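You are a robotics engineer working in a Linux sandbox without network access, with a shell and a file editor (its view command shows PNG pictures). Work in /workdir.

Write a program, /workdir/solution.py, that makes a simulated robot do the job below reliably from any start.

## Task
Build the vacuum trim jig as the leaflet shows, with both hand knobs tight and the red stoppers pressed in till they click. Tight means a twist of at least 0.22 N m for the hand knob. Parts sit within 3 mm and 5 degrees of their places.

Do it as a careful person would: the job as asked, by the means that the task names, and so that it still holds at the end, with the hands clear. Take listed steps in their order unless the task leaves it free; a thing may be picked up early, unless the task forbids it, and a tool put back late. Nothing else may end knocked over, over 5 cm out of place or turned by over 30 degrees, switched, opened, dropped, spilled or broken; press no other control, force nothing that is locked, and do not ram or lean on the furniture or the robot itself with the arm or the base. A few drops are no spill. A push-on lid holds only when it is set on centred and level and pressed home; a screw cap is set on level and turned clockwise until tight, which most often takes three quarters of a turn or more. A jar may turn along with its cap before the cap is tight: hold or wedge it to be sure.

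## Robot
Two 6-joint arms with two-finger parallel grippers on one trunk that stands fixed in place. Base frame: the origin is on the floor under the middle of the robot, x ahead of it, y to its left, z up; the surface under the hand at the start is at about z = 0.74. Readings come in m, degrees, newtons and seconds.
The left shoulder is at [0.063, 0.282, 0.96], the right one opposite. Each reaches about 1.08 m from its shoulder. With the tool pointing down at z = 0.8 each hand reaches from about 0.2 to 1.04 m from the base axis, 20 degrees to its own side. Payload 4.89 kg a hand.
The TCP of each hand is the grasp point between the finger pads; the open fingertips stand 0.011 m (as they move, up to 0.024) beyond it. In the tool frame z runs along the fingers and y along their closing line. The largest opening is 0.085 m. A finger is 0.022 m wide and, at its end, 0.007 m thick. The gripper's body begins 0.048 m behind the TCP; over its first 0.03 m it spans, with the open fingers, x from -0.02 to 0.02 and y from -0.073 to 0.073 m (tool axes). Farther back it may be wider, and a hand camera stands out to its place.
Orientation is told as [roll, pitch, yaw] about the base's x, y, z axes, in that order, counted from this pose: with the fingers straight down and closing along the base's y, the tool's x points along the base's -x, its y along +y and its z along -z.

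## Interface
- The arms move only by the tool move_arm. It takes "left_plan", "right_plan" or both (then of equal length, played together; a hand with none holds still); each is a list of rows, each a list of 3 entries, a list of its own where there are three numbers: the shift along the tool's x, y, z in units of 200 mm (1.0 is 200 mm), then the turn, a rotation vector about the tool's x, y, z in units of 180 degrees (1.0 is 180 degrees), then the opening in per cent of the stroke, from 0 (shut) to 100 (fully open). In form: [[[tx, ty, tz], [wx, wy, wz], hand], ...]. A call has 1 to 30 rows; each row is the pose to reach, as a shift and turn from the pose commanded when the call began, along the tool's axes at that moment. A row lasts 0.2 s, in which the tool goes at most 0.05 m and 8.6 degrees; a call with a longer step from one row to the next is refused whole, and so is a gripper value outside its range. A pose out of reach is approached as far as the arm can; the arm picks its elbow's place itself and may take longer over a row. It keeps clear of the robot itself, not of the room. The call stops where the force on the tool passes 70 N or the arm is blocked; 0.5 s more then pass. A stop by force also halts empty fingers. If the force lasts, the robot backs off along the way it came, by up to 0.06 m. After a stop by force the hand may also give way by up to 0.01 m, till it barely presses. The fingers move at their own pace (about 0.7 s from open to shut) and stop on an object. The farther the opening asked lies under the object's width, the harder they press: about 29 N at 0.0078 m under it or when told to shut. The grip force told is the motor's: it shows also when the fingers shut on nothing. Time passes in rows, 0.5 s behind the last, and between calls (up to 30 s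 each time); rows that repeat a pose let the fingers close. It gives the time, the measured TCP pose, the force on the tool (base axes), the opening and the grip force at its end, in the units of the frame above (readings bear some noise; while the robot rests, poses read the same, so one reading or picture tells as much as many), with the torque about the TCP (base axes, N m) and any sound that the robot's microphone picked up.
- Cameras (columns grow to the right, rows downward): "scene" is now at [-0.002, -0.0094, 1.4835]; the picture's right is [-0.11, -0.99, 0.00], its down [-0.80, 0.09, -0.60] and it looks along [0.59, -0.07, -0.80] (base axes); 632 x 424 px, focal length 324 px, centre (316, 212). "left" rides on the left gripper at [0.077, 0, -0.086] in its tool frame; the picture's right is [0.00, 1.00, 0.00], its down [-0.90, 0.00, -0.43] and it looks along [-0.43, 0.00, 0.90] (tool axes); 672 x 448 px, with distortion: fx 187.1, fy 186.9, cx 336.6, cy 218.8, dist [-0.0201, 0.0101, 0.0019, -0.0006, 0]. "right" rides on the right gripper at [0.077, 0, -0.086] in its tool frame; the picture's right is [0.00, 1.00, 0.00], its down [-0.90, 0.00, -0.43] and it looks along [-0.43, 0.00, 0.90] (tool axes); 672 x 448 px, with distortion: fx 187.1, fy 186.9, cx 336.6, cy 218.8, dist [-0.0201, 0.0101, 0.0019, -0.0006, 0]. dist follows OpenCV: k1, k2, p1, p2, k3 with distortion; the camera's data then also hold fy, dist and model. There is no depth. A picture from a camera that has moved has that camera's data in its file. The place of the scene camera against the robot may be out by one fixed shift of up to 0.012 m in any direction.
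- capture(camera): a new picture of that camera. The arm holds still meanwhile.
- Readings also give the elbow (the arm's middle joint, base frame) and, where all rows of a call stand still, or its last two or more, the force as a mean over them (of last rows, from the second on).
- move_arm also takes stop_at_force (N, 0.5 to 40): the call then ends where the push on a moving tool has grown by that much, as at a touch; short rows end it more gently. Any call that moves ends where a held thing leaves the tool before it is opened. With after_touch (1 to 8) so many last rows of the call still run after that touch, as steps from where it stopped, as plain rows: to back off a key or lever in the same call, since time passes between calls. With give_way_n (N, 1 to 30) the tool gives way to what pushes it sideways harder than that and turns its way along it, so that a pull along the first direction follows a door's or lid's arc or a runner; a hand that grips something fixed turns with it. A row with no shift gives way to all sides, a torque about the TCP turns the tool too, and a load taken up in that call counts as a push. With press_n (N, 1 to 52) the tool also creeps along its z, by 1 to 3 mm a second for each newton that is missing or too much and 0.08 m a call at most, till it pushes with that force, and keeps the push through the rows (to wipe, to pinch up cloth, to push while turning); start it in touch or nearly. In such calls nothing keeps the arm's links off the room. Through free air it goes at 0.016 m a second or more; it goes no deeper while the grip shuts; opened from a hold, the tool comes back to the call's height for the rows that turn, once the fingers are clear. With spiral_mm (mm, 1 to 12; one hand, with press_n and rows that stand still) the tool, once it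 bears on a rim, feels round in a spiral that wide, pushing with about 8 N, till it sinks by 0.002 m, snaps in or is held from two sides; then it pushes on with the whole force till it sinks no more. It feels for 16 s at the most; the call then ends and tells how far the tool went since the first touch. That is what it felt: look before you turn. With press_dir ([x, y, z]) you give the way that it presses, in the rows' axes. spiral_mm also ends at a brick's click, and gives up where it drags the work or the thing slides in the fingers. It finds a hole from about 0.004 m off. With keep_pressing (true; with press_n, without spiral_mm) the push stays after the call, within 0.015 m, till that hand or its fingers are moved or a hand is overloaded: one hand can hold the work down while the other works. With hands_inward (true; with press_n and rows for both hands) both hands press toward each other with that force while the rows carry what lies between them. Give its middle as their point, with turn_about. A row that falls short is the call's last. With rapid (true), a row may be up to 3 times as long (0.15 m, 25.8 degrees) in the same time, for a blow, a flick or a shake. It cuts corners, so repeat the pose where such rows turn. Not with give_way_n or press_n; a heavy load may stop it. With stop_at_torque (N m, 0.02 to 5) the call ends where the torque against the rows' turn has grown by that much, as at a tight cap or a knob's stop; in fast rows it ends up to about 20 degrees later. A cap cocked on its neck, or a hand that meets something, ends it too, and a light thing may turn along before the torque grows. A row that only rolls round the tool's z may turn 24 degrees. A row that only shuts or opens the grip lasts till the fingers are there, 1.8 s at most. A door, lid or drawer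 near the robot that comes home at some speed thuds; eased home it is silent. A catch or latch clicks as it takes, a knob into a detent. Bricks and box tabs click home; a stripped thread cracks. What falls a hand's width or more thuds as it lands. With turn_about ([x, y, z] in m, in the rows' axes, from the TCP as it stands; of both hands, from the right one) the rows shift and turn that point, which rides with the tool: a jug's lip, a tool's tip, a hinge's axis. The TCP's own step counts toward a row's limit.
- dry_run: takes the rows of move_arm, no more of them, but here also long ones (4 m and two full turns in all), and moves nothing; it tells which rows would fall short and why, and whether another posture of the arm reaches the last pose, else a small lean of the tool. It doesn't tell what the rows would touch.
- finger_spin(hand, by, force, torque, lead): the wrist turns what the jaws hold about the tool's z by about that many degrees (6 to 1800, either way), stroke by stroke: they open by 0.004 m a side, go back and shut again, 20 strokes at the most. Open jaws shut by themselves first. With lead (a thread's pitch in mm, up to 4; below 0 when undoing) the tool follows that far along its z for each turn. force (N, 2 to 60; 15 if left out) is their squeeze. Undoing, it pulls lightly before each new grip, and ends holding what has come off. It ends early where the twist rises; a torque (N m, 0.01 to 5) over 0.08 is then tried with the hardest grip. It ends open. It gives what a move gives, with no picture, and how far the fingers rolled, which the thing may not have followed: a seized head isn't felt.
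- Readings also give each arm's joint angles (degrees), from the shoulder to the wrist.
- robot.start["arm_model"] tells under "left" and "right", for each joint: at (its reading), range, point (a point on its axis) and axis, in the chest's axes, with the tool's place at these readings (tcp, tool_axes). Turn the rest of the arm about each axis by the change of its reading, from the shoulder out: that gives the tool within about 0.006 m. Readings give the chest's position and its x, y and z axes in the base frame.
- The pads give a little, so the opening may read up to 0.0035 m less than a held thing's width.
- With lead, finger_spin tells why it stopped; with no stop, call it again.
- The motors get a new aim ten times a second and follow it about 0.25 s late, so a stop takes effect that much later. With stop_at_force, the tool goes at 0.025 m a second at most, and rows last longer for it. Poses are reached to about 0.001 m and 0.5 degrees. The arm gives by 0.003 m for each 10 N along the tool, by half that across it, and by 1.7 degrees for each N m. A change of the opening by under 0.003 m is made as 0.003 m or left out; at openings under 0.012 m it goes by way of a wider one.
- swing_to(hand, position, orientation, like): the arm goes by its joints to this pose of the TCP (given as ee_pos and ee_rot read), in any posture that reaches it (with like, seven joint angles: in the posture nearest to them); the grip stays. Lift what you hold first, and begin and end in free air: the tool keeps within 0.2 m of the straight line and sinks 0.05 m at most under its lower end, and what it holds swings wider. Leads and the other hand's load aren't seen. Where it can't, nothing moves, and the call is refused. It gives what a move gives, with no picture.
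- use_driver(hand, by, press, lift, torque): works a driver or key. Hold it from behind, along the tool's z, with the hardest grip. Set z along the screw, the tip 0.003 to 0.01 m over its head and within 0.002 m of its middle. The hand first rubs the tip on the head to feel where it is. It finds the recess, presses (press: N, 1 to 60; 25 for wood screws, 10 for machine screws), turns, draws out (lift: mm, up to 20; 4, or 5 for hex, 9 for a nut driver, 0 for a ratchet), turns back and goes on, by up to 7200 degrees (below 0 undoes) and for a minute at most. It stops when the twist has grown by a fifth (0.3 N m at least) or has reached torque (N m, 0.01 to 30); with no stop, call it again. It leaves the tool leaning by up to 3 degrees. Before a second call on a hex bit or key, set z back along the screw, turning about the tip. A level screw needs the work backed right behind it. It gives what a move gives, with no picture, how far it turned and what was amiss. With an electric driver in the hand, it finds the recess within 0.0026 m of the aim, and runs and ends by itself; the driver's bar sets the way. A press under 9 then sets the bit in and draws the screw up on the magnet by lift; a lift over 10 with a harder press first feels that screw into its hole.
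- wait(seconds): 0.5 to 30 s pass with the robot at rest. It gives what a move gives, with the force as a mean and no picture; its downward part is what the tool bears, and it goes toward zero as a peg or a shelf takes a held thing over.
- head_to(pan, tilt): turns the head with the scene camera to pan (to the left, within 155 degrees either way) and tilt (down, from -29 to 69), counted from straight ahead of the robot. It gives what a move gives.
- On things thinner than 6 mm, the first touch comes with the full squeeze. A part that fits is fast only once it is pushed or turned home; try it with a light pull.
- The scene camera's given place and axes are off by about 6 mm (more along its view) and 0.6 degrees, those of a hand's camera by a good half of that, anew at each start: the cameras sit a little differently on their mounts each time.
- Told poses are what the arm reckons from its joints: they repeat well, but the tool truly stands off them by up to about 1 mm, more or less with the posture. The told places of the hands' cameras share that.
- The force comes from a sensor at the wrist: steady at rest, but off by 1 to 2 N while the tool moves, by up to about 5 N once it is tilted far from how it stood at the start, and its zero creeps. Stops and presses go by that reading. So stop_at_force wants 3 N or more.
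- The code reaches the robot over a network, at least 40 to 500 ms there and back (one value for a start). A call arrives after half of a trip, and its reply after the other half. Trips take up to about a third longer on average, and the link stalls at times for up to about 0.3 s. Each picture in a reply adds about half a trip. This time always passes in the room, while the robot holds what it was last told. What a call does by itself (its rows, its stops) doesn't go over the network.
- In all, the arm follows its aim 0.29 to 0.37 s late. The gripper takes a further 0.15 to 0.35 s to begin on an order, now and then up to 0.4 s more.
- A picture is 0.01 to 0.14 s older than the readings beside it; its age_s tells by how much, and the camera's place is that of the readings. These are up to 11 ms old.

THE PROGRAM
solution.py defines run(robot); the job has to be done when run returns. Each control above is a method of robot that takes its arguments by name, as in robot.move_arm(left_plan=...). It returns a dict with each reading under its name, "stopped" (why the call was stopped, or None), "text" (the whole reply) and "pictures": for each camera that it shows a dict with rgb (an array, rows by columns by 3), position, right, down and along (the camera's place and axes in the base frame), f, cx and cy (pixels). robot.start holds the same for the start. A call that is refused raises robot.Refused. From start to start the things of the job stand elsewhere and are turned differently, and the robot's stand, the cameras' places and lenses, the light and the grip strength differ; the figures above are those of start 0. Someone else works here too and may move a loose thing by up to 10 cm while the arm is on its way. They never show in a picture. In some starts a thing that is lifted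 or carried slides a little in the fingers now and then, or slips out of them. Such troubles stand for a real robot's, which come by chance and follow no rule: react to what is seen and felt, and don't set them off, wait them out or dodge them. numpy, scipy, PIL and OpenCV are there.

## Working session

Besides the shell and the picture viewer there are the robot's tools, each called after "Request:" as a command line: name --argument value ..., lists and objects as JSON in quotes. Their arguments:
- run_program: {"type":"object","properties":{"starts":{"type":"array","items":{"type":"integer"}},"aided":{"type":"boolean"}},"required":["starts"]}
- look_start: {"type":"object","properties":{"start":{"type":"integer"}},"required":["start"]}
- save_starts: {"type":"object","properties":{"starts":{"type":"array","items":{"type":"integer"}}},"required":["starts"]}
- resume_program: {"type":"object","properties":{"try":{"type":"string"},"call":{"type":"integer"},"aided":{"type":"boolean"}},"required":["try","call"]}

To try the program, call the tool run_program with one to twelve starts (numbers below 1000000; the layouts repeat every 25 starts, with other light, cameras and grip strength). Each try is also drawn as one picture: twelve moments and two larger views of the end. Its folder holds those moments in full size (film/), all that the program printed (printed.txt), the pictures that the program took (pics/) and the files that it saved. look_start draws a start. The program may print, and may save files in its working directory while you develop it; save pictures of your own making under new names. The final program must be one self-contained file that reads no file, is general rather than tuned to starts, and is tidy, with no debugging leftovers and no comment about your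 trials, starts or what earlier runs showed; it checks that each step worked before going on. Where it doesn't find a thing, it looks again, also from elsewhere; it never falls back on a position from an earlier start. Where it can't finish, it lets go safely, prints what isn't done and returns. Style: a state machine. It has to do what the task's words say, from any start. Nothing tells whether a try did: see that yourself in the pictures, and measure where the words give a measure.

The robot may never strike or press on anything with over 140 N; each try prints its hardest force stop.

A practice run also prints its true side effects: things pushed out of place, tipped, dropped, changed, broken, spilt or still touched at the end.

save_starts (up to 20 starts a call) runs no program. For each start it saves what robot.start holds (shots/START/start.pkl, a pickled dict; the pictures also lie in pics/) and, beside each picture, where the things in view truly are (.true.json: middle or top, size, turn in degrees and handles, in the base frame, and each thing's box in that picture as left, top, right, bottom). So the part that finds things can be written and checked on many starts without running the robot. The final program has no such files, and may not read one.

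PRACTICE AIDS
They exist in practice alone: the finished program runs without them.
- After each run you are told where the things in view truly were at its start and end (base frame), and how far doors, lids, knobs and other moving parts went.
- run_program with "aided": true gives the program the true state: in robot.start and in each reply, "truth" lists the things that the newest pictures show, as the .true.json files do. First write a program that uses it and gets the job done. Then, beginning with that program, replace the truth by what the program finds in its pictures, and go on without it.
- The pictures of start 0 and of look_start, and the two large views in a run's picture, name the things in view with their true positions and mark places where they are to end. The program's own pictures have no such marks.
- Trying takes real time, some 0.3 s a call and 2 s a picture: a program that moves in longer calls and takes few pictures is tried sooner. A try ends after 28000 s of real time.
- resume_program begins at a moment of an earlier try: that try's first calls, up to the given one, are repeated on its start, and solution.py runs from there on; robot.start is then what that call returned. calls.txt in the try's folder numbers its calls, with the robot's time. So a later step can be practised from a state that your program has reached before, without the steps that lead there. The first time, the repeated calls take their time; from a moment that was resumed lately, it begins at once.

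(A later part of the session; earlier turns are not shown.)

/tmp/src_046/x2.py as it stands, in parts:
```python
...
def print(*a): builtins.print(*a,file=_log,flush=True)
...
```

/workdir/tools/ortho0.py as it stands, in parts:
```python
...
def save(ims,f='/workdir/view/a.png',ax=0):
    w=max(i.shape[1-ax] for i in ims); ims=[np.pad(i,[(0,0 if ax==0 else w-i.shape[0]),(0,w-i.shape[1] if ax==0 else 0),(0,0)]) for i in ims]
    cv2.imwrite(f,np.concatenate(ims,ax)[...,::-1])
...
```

View /workdir/view/m155.png

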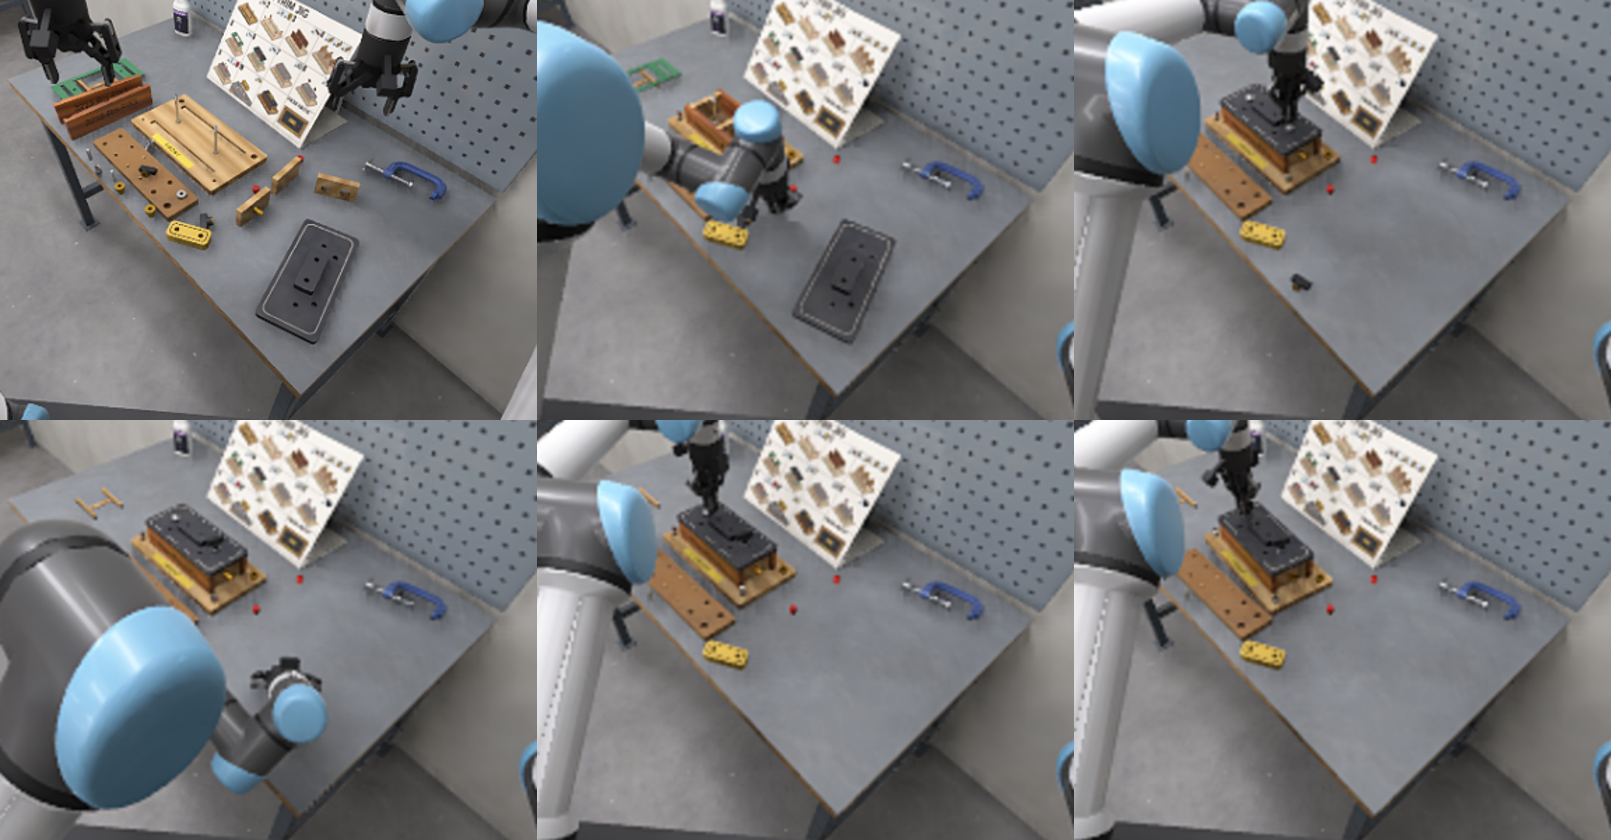

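```bash
cd /workdir/runs/047_start155; awk '$2>860 && $2<1345' calls.txt | awk '{printf "%s:%s:%s ", $1,$2,substr($4,1,1)} END{print ""}'; ls pics/*.png | wc -l; cat pics/802_left.json | head -c 700; echo; grep -n "def tighten" -A110 /workdir/solution.py | head -220
```

```text
437:862.3:m 438:867.1:m 439:869.2:m 440:870.2:m 441:871.2:m 442:872.2:m 443:874.0:m 444:874.1:c 445:877.2:m 446:877.4:c 447:880.9:m 448:881.1:c 449:886.6:m 450:886.8:c 451:894.6:m 452:894.8:c 453:897.9:m 454:900.1:m 455:904.7:m 456:904.9:c 457:908.0:m 458:909.8:m 459:912.0:m 460:912.1:c 461:915.7:m 462:915.9:c 463:922.7:m 464:922.8:c 465:925.9:m 466:927.5:m 467:934.2:m 468:934.4:c 469:936.4:m 470:937.4:m 471:938.8:m 472:940.2:m 473:941.6:m 474:946.9:m 475:948.9:m 476:949.9:m 477:953.1:m 478:954.5:m 479:954.6:c 480:958.4:m 481:964.2:m 482:964.4:c 483:967.3:m 484:969.1:m 485:972.2:m 486:972.4:c 487:976.4:m 488:976.5:c 489:979.1:m 490:979.2:c 491:982.4:m 492:982.5:c 493:987.1:m 494:987.2:c 495:991.0:m 496:991.2:c 497:994.3:m 498:995.9:m 499:1002.0:m 500:1002.1:c 501:1003.8:m 502:1005.2:m 503:1006.8:m 504:1012.1:m 505:1014.1:m 506:1015.1:m 507:1018.3:m 508:1019.4:m 509:1019.5:c 510:1021.3:m 511:1022.6:m 512:1024.2:m 513:1029.6:m 514:1031.6:m 515:1032.6:m 516:1035.8:m 517:1036.8:m 518:1036.9:c 519:1038.6:m 520:1040.0:m 521:1041.5:m 522:1046.8:m 523:1048.8:m 524:1049.8:m 525:1053.0:m 526:1054.0:m 527:1054.1:c 528:1055.8:m 529:1057.5:m 530:1062.9:m 531:1064.9:m 532:1065.9:m 533:1069.0:m 534:1070.0:m 535:1070.2:c 536:1071.8:m 537:1073.2:m 538:1074.6:m 539:1076.0:m 540:1077.4:m 541:1078.8:m 542:1084.2:m 543:1086.1:m 544:1087.1:m 545:1090.2:m 546:1091.2:m 547:1091.4:c 548:1093.1:m 549:1094.4:m 550:1095.8:m 551:1101.2:m 552:1103.2:m 553:1104.2:m 554:1107.4:m 555:1108.3:m 556:1114.4:m 557:1114.5:c 558:1117.3:m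 559:1119.1:m 560:1120.6:m 561:1120.7:c 562:1124.3:m 563:1124.4:c 564:1130.2:m 565:1130.3:c 566:1133.3:m 567:1134.9:m 568:1141.0:m 569:1141.1:c 570:1142.7:m 571:1144.1:m 572:1145.5:m 573:1146.9:m 574:1152.5:m 575:1154.4:m 576:1155.4:m 577:1158.6:m 578:1159.6:m 579:1159.7:c 580:1161.3:m 581:1162.7:m 582:1164.1:m 583:1165.5:m 584:1166.9:m 585:1168.9:m 586:1174.2:m 587:1176.2:m 588:1177.2:m 589:1182.4:m 590:1186.2:m 591:1187.4:m 592:1187.5:c 593:1191.5:m 594:1191.7:c 595:1193.8:m 596:1194.0:c 597:1202.9:m 598:1203.0:c 599:1206.7:m 600:1206.8:c 601:1211.1:m 602:1211.2:c 603:1214.4:m 604:1215.8:m 605:1218.6:m 606:1218.8:c 607:1220.2:m 608:1221.5:m 609:1222.9:m 610:1224.5:m 611:1229.9:m 612:1232.0:m 613:1233.0:m 614:1238.5:m 615:1242.5:m 616:1247.9:m 617:1251.1:m 618:1256.1:m 619:1259.3:m 620:1265.1:m 621:1269.1:m 622:1274.3:m 623:1278.0:m 624:1282.8:m 625:1286.2:m 626:1290.8:m 627:1294.2:m 628:1298.9:m 629:1302.3:m 630:1307.8:m 631:1311.5:m 632:1316.3:m 633:1318.5:m 634:1319.5:m 635:1320.5:m 636:1321.5:m 637:1323.4:m 638:1323.6:c 639:1326.2:m 640:1326.3:c 641:1331.1:m 642:1331.2:c 643:1338.6:m 644:1338.7:c 645:1341.8:m 646:1343.2:m 
210
{"position": [0.7924, 0.1052, 1.0111], "right": [-0.6277, 0.7784, 0.0071], "down": [0.7055, 0.5649, 0.4279], "along": [0.329, 0.2736, -0.9038], "f": 187.1, "cx": 336.6, "cy": 218.8, "fy": 186.9, "dist": [-0.0201, 0.0101, 0.0019, -0.0006, 0], "model": "radial", "age_s": 0.038}
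2773:    def tighten(self):
2774-        """A half turn from a new grip; once the twist rises, small steps till the knob is tight."""
2775-        arm, part = self.arm, self.part
2776-        start = shifted(self.stroke_start, -min(self.strokes * PITCH / 2, 0.006) * UP)
2777-
2778-        def turned():
2779-            return (yaw_of(start) - yaw_of(arm.aim) + 45) % 360 - 45
2780-
2781-        arm.load = None
2782-        back = [turned_about(arm.aim, self.goal[:3, 3], share * turned()) for share in np.arange(1, 10) / 10]
2783-        arm.play([KNOB_SWING, *back, start, start, 0], rapid=True)
2784-        if abs(arm.width - self.transfer.grasps.width) > 0.004:
2785-            raise Upset('the knob has left its stud')
2786-        self.strokes += 1
2787-        twists = [0]
2788-        if self.stroke(180 - turned(), 15, stop_at_torque=0.16, rapid=True):
2789-            while turned() < 174 and max(twists) < TIGHT and len(twists) < 30:
2790-                self.stroke(6, 6)
2791-                twists.append(arm.torque[2] - self.idle_torque)
2792-                if len(twists) > 4 and max(twists[:-3]) > max(0.26, max(twists[-3:]) - 0.005):
2793-                    twists.append(TIGHT)
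2794-        part.pose = set_on('knob', arm.tool @ arm.hold, self.goal)
2795-        if max(twists) >= TIGHT:
2796-            return self.release
2797-        if self.strokes > 18:
2798-            raise Upset('the knob does not get tight')
2799-        return self.tighten
2800-
2801-    def release(self):
2802-        self.let_go()
2803-        return self.verify
2804-
2805-    def verify(self):
2806-        """Checks that the part sits in its seat; if not, it counts as loose again. A knob has shown it by its twist."""
2807-        bench, part, others = self.bench, self.part, self.bench.things(self.part)
2808-        small, views = part.kind in SMALL, []
2809-        for second in (False, True):
2810-            for view in self.look_round(part.middle, 1, 0.07) if second else [self.arm.look()]:
2811-                seen = bench.sight_jig(view) if second or bench.jig_in(view)[0] > 250 else bench.base.pose
2812-                views.append(view.discounting(others) if small else view)
2813-                meant = set_on(part.kind, part.pose, seen @ self.seat)
2814-                level = fitted(views[-1:], part.kind, meant, IN_SEAT, NEAR, others)
2815-                fits = [fitted(views[-1:], part.kind, meant, spread(0.002, 1.5), reaches, others)
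2816-                        for reaches in ([NEAR] if small else [NEAR, WIDE])]
2817-                rating, free = max(((Rating(views[-1:], fit, others), fit) for fit in fits), key=lambda fit: fit[0].edges)
2818-                least, leeway = (FAINT, (0.0027, 4)) if small else (0.5, (0.003, 4))
2819-                if rating.edges > least and max(np.divide(gap(free.pose, meant), leeway)) < 1 or part.kind == 'knob':
2820-                    part.pose = bench.base.pose @ inverse(seen) @ (level.pose if rating.edges > IN_SIGHT else meant)
2821-                    bench.build_in(part, self.seat, inverse(seen) @ meant)
2822-                    self.setbacks = self.doubts = self.knocks = self.misfits = self.trials = 0
2823-                    self.unclicked += [part] * (part.kind == 'stopper')
2824-                    return self.choose
2825-        self.setback(f'the {part.kind} does not sit in its seat', 1 if small else 2)
2826-        self.misfits += not small
2827-        refine(views, [part], FREE, WIDE, others)
2828-        if Rating(views, part, others).edges < IN_SIGHT:
2829-            self.bench.lose(part)
2830-        return self.choose
2831-
2832-    def press(self):
2833-        """Pushes a stopper home with the shut fingertips till it is heard to click."""
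2834-        arm, stopper = self.arm, self.unclicked[0]
2835-        tool = press_pose(arm, stopper, self.obstacles(stopper))
2836-        arm.opening = 0
2837-        self.go(shifted(tool, 0.035 * UP))
2838-        if arm.feel([shifted(tool, 0.004 * UP)], SLOW, 8):
2839-            arm.shunned.append(tool)
2840-        else:
2841-            arm.feel([shifted(tool, -0.016 * UP)], (0.002, 1), min(32 + 4 * self.setbacks, 40))
2842-        if any(sound in arm.reading['text'].partition('heard')[2] for sound in ('snap', 'click')):
2843-            self.unclicked.remove(stopper)
2844-            self.setbacks = 0
2845-        else:
2846-            self.setback('a stopper does not click', 4)
2847-        arm.move(shifted(tool, 0.035 * UP))
2848-        return self.choose
2849-
2850-    # ---- states: troubles, and the end
2851-
2852-    def recover(self):
2853-        """After a knock, a slip or a surprise: the hand draws back, and that place is looked at anew."""
2854-        arm = self.arm
2855-        if arm is None:
2856-            return self.finish if self.failure else self.find_base
2857-        if arm.load and arm.width < self.grip - 0.003:
2858-            self.bench.lose(arm.load, surely=True)
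2859-            arm.load = None
2860-        elif self.scans:
2861-            self.bench.hints.append(arm.tool[:3, 3])
2862-            self.knocks += bool(arm.reading['stopped'])
2863-        if not arm.load:
2864-            arm.opening = min(arm.width + 0.006, STROKE)
2865-        arm.move(backed_off(arm.aim, 0.04), SLOW)
2866-        self.shelf = None
2867-        return self.set_aside if arm.load else self.choose if self.scans or self.failure else self.find_base
2868-
2869-    def finish(self):
2870-        if self.arm:
2871-            self.go(self.arm.home)
2872-
2873-
2874-def run(robot):
2875-    job = Job(robot)
2876-    job.run(job.find_base)
```

```bash
cd /workdir/runs/047_start155; python3 - <<'E'
from PIL import Image, ImageDraw
import glob,re
calls=[l.split() for l in open('calls.txt')]
caps=[(int(c[0]),float(c[1])) for c in calls if c[3]=='capture']
fs=sorted(f for f in glob.glob('pics/*.png') if not f.startswith('pics/000'))
print(len(caps),len(fs))
pairs=list(zip(caps,fs[-len(caps):]))
sel=[(c,f) for c,f in pairs if 920<c[1]<1330]
print(len(sel))
w,h=336,224
cols=6
rows=(len(sel)+cols-1)//cols
m=Image.new('RGB',(cols*w,rows*h))
for i,(c,f) in enumerate(sel):
    im=Image.open(f).convert('RGB').crop((168,100,504,324))
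    d=ImageDraw.Draw(im); d.rectangle((0,0,110,12),fill=0); d.text((2,0),f'{c[0]} {c[1]:.0f}s',fill=(255,255,0))
    m.paste(im,((i%cols)*w,(i//cols)*h))
m.save('/workdir/view/m155b.png')
E
```

```text
207 207
31
```

View /workdir/view/m155b.png

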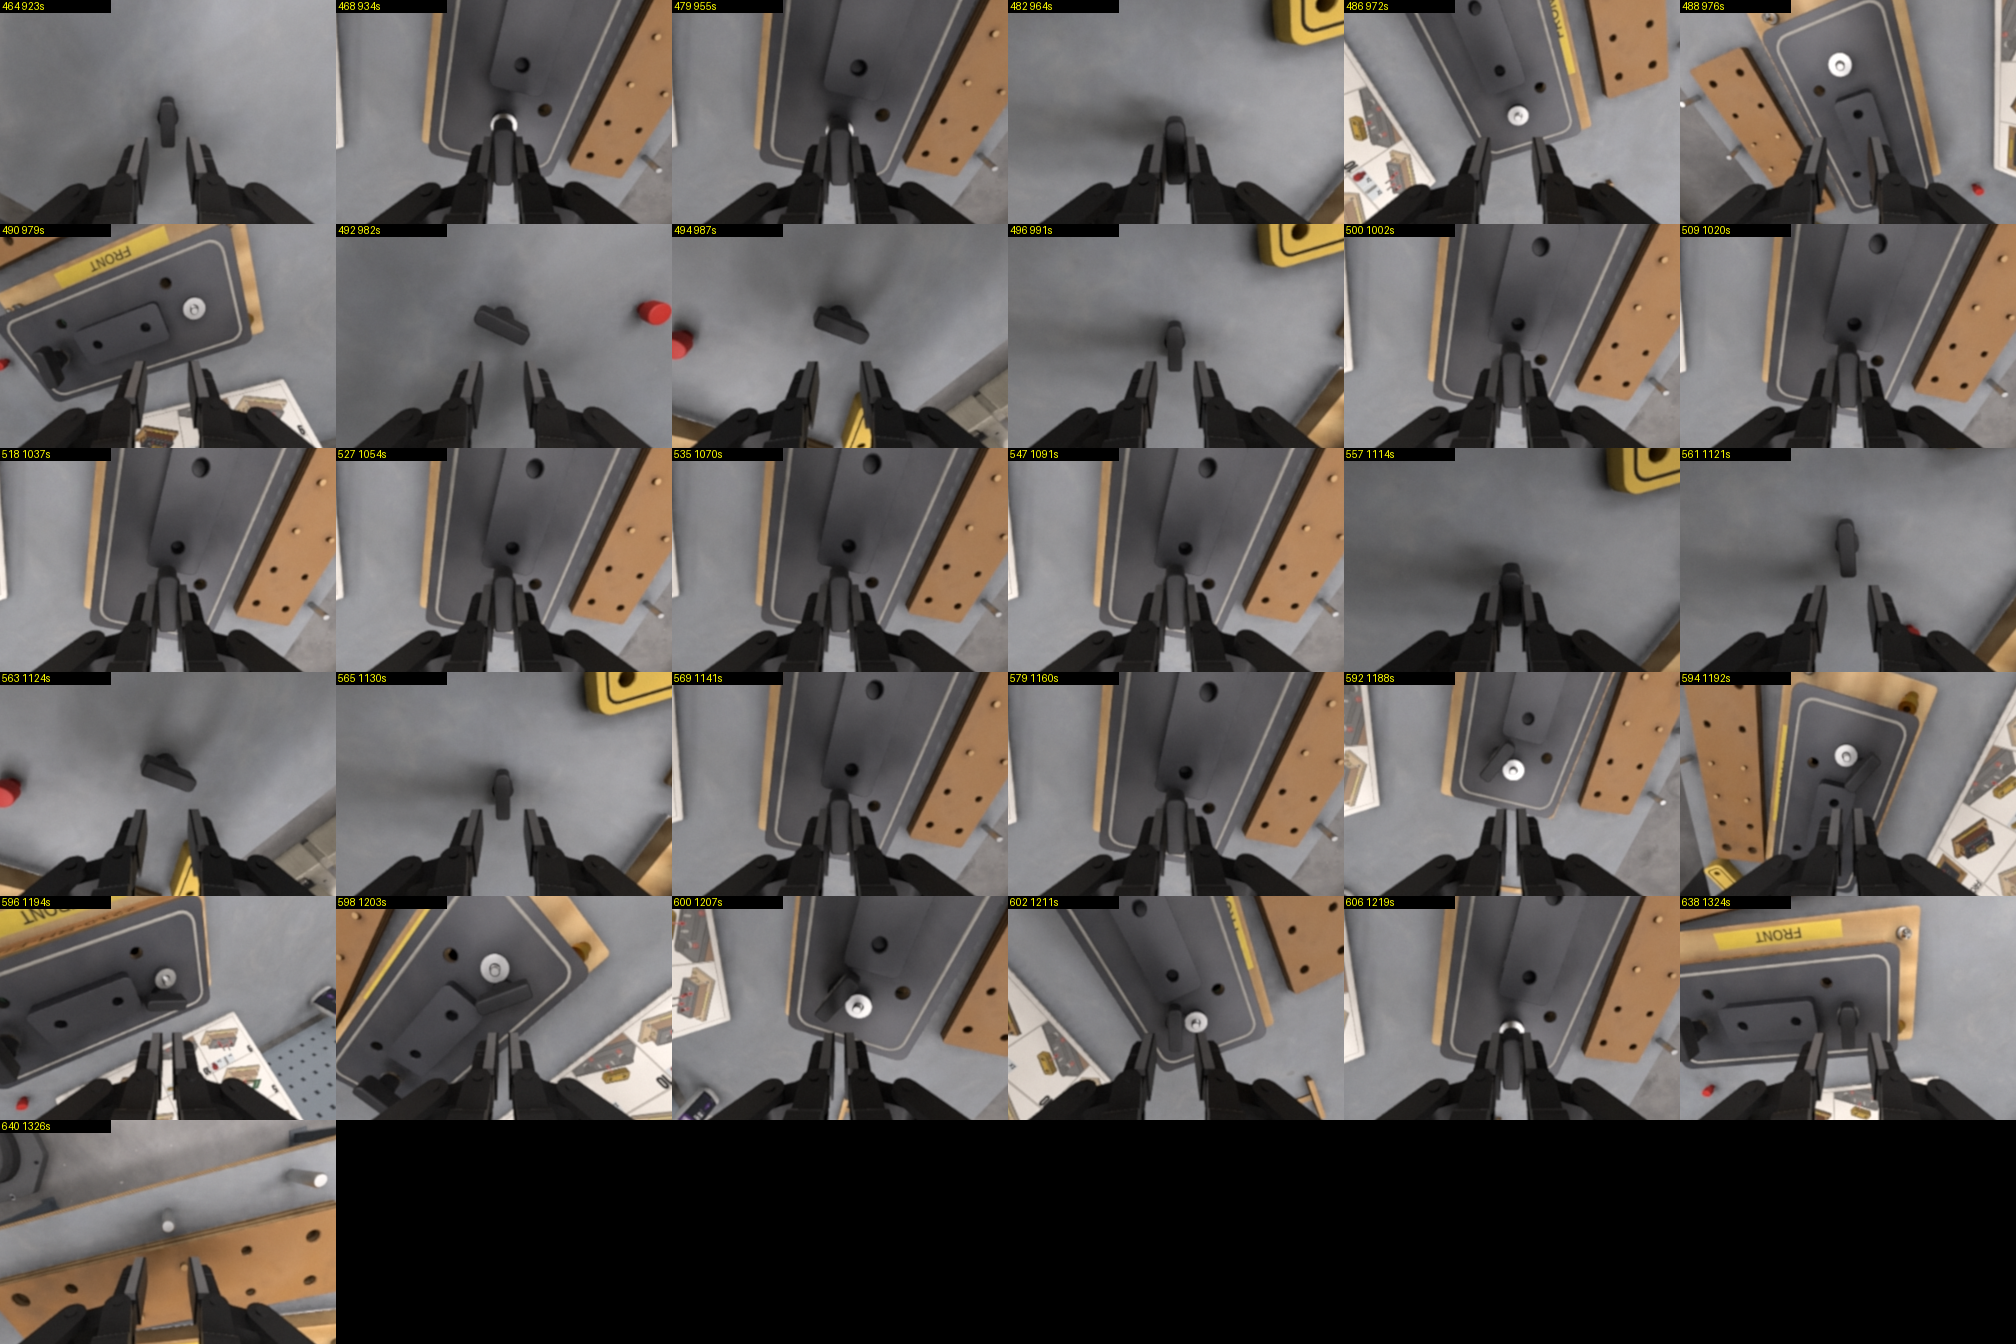

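```bash
cd /workdir/runs; for d in 046_* 047_*; do echo "$d calls=$(wc -l < $d/calls.txt) $(tail -1 $d/calls.txt | cut -d' ' -f2) printed=$(wc -c < $d/printed.txt) $(md5sum < $d/solution.py | cut -c1-8)"; done; cd /workdir; md5sum solution.py; python3 -m py_compile solution.py && echo compiles; grep -n -i -E "open\(|pickle|imwrite|\.save\(|truth|debug|start [0-9]|TODO|print\(" solution.py; grep -n -E "^(import|from) " solution.py; rm -rf __pycache__
```

```text
046_start126 calls=540 1067.0 printed=0 1c4ba440
046_start134 calls=665 1431.1 printed=0 1c4ba440
046_start139 calls=672 1607.7 printed=0 1c4ba440
046_start142 calls=644 1374.5 printed=0 1c4ba440
046_start147 calls=621 1411.2 printed=0 1c4ba440
046_start149 calls=602 1216.8 printed=0 1c4ba440
046_start160 calls=656 1417.2 printed=0 1c4ba440
046_start165 calls=605 1398.8 printed=0 1c4ba440
047_start125 calls=587 1205.8 printed=0 1c4ba440
047_start131 calls=553 1144.5 printed=0 1c4ba440
047_start137 calls=600 1219.7 printed=0 1c4ba440
047_start155 calls=744 1515.8 printed=0 1c4ba440
1c4ba440ad3875e97d4f29c6387df868  solution.py
compiles
2333:            print(f'Not done ({self.failure}):', ', '.join(step.kind for step, _ in undone))
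6:from collections import Counter, defaultdict
7:from copy import copy
8:from functools import cache, cached_property
9:from itertools import pairwise, product, takewhile
11:import numpy as np
12:import cv2
13:from scipy import ndimage, sparse
14:from scipy.optimize import linear_sum_assignment
15:from scipy.spatial.transform import Rotation
```

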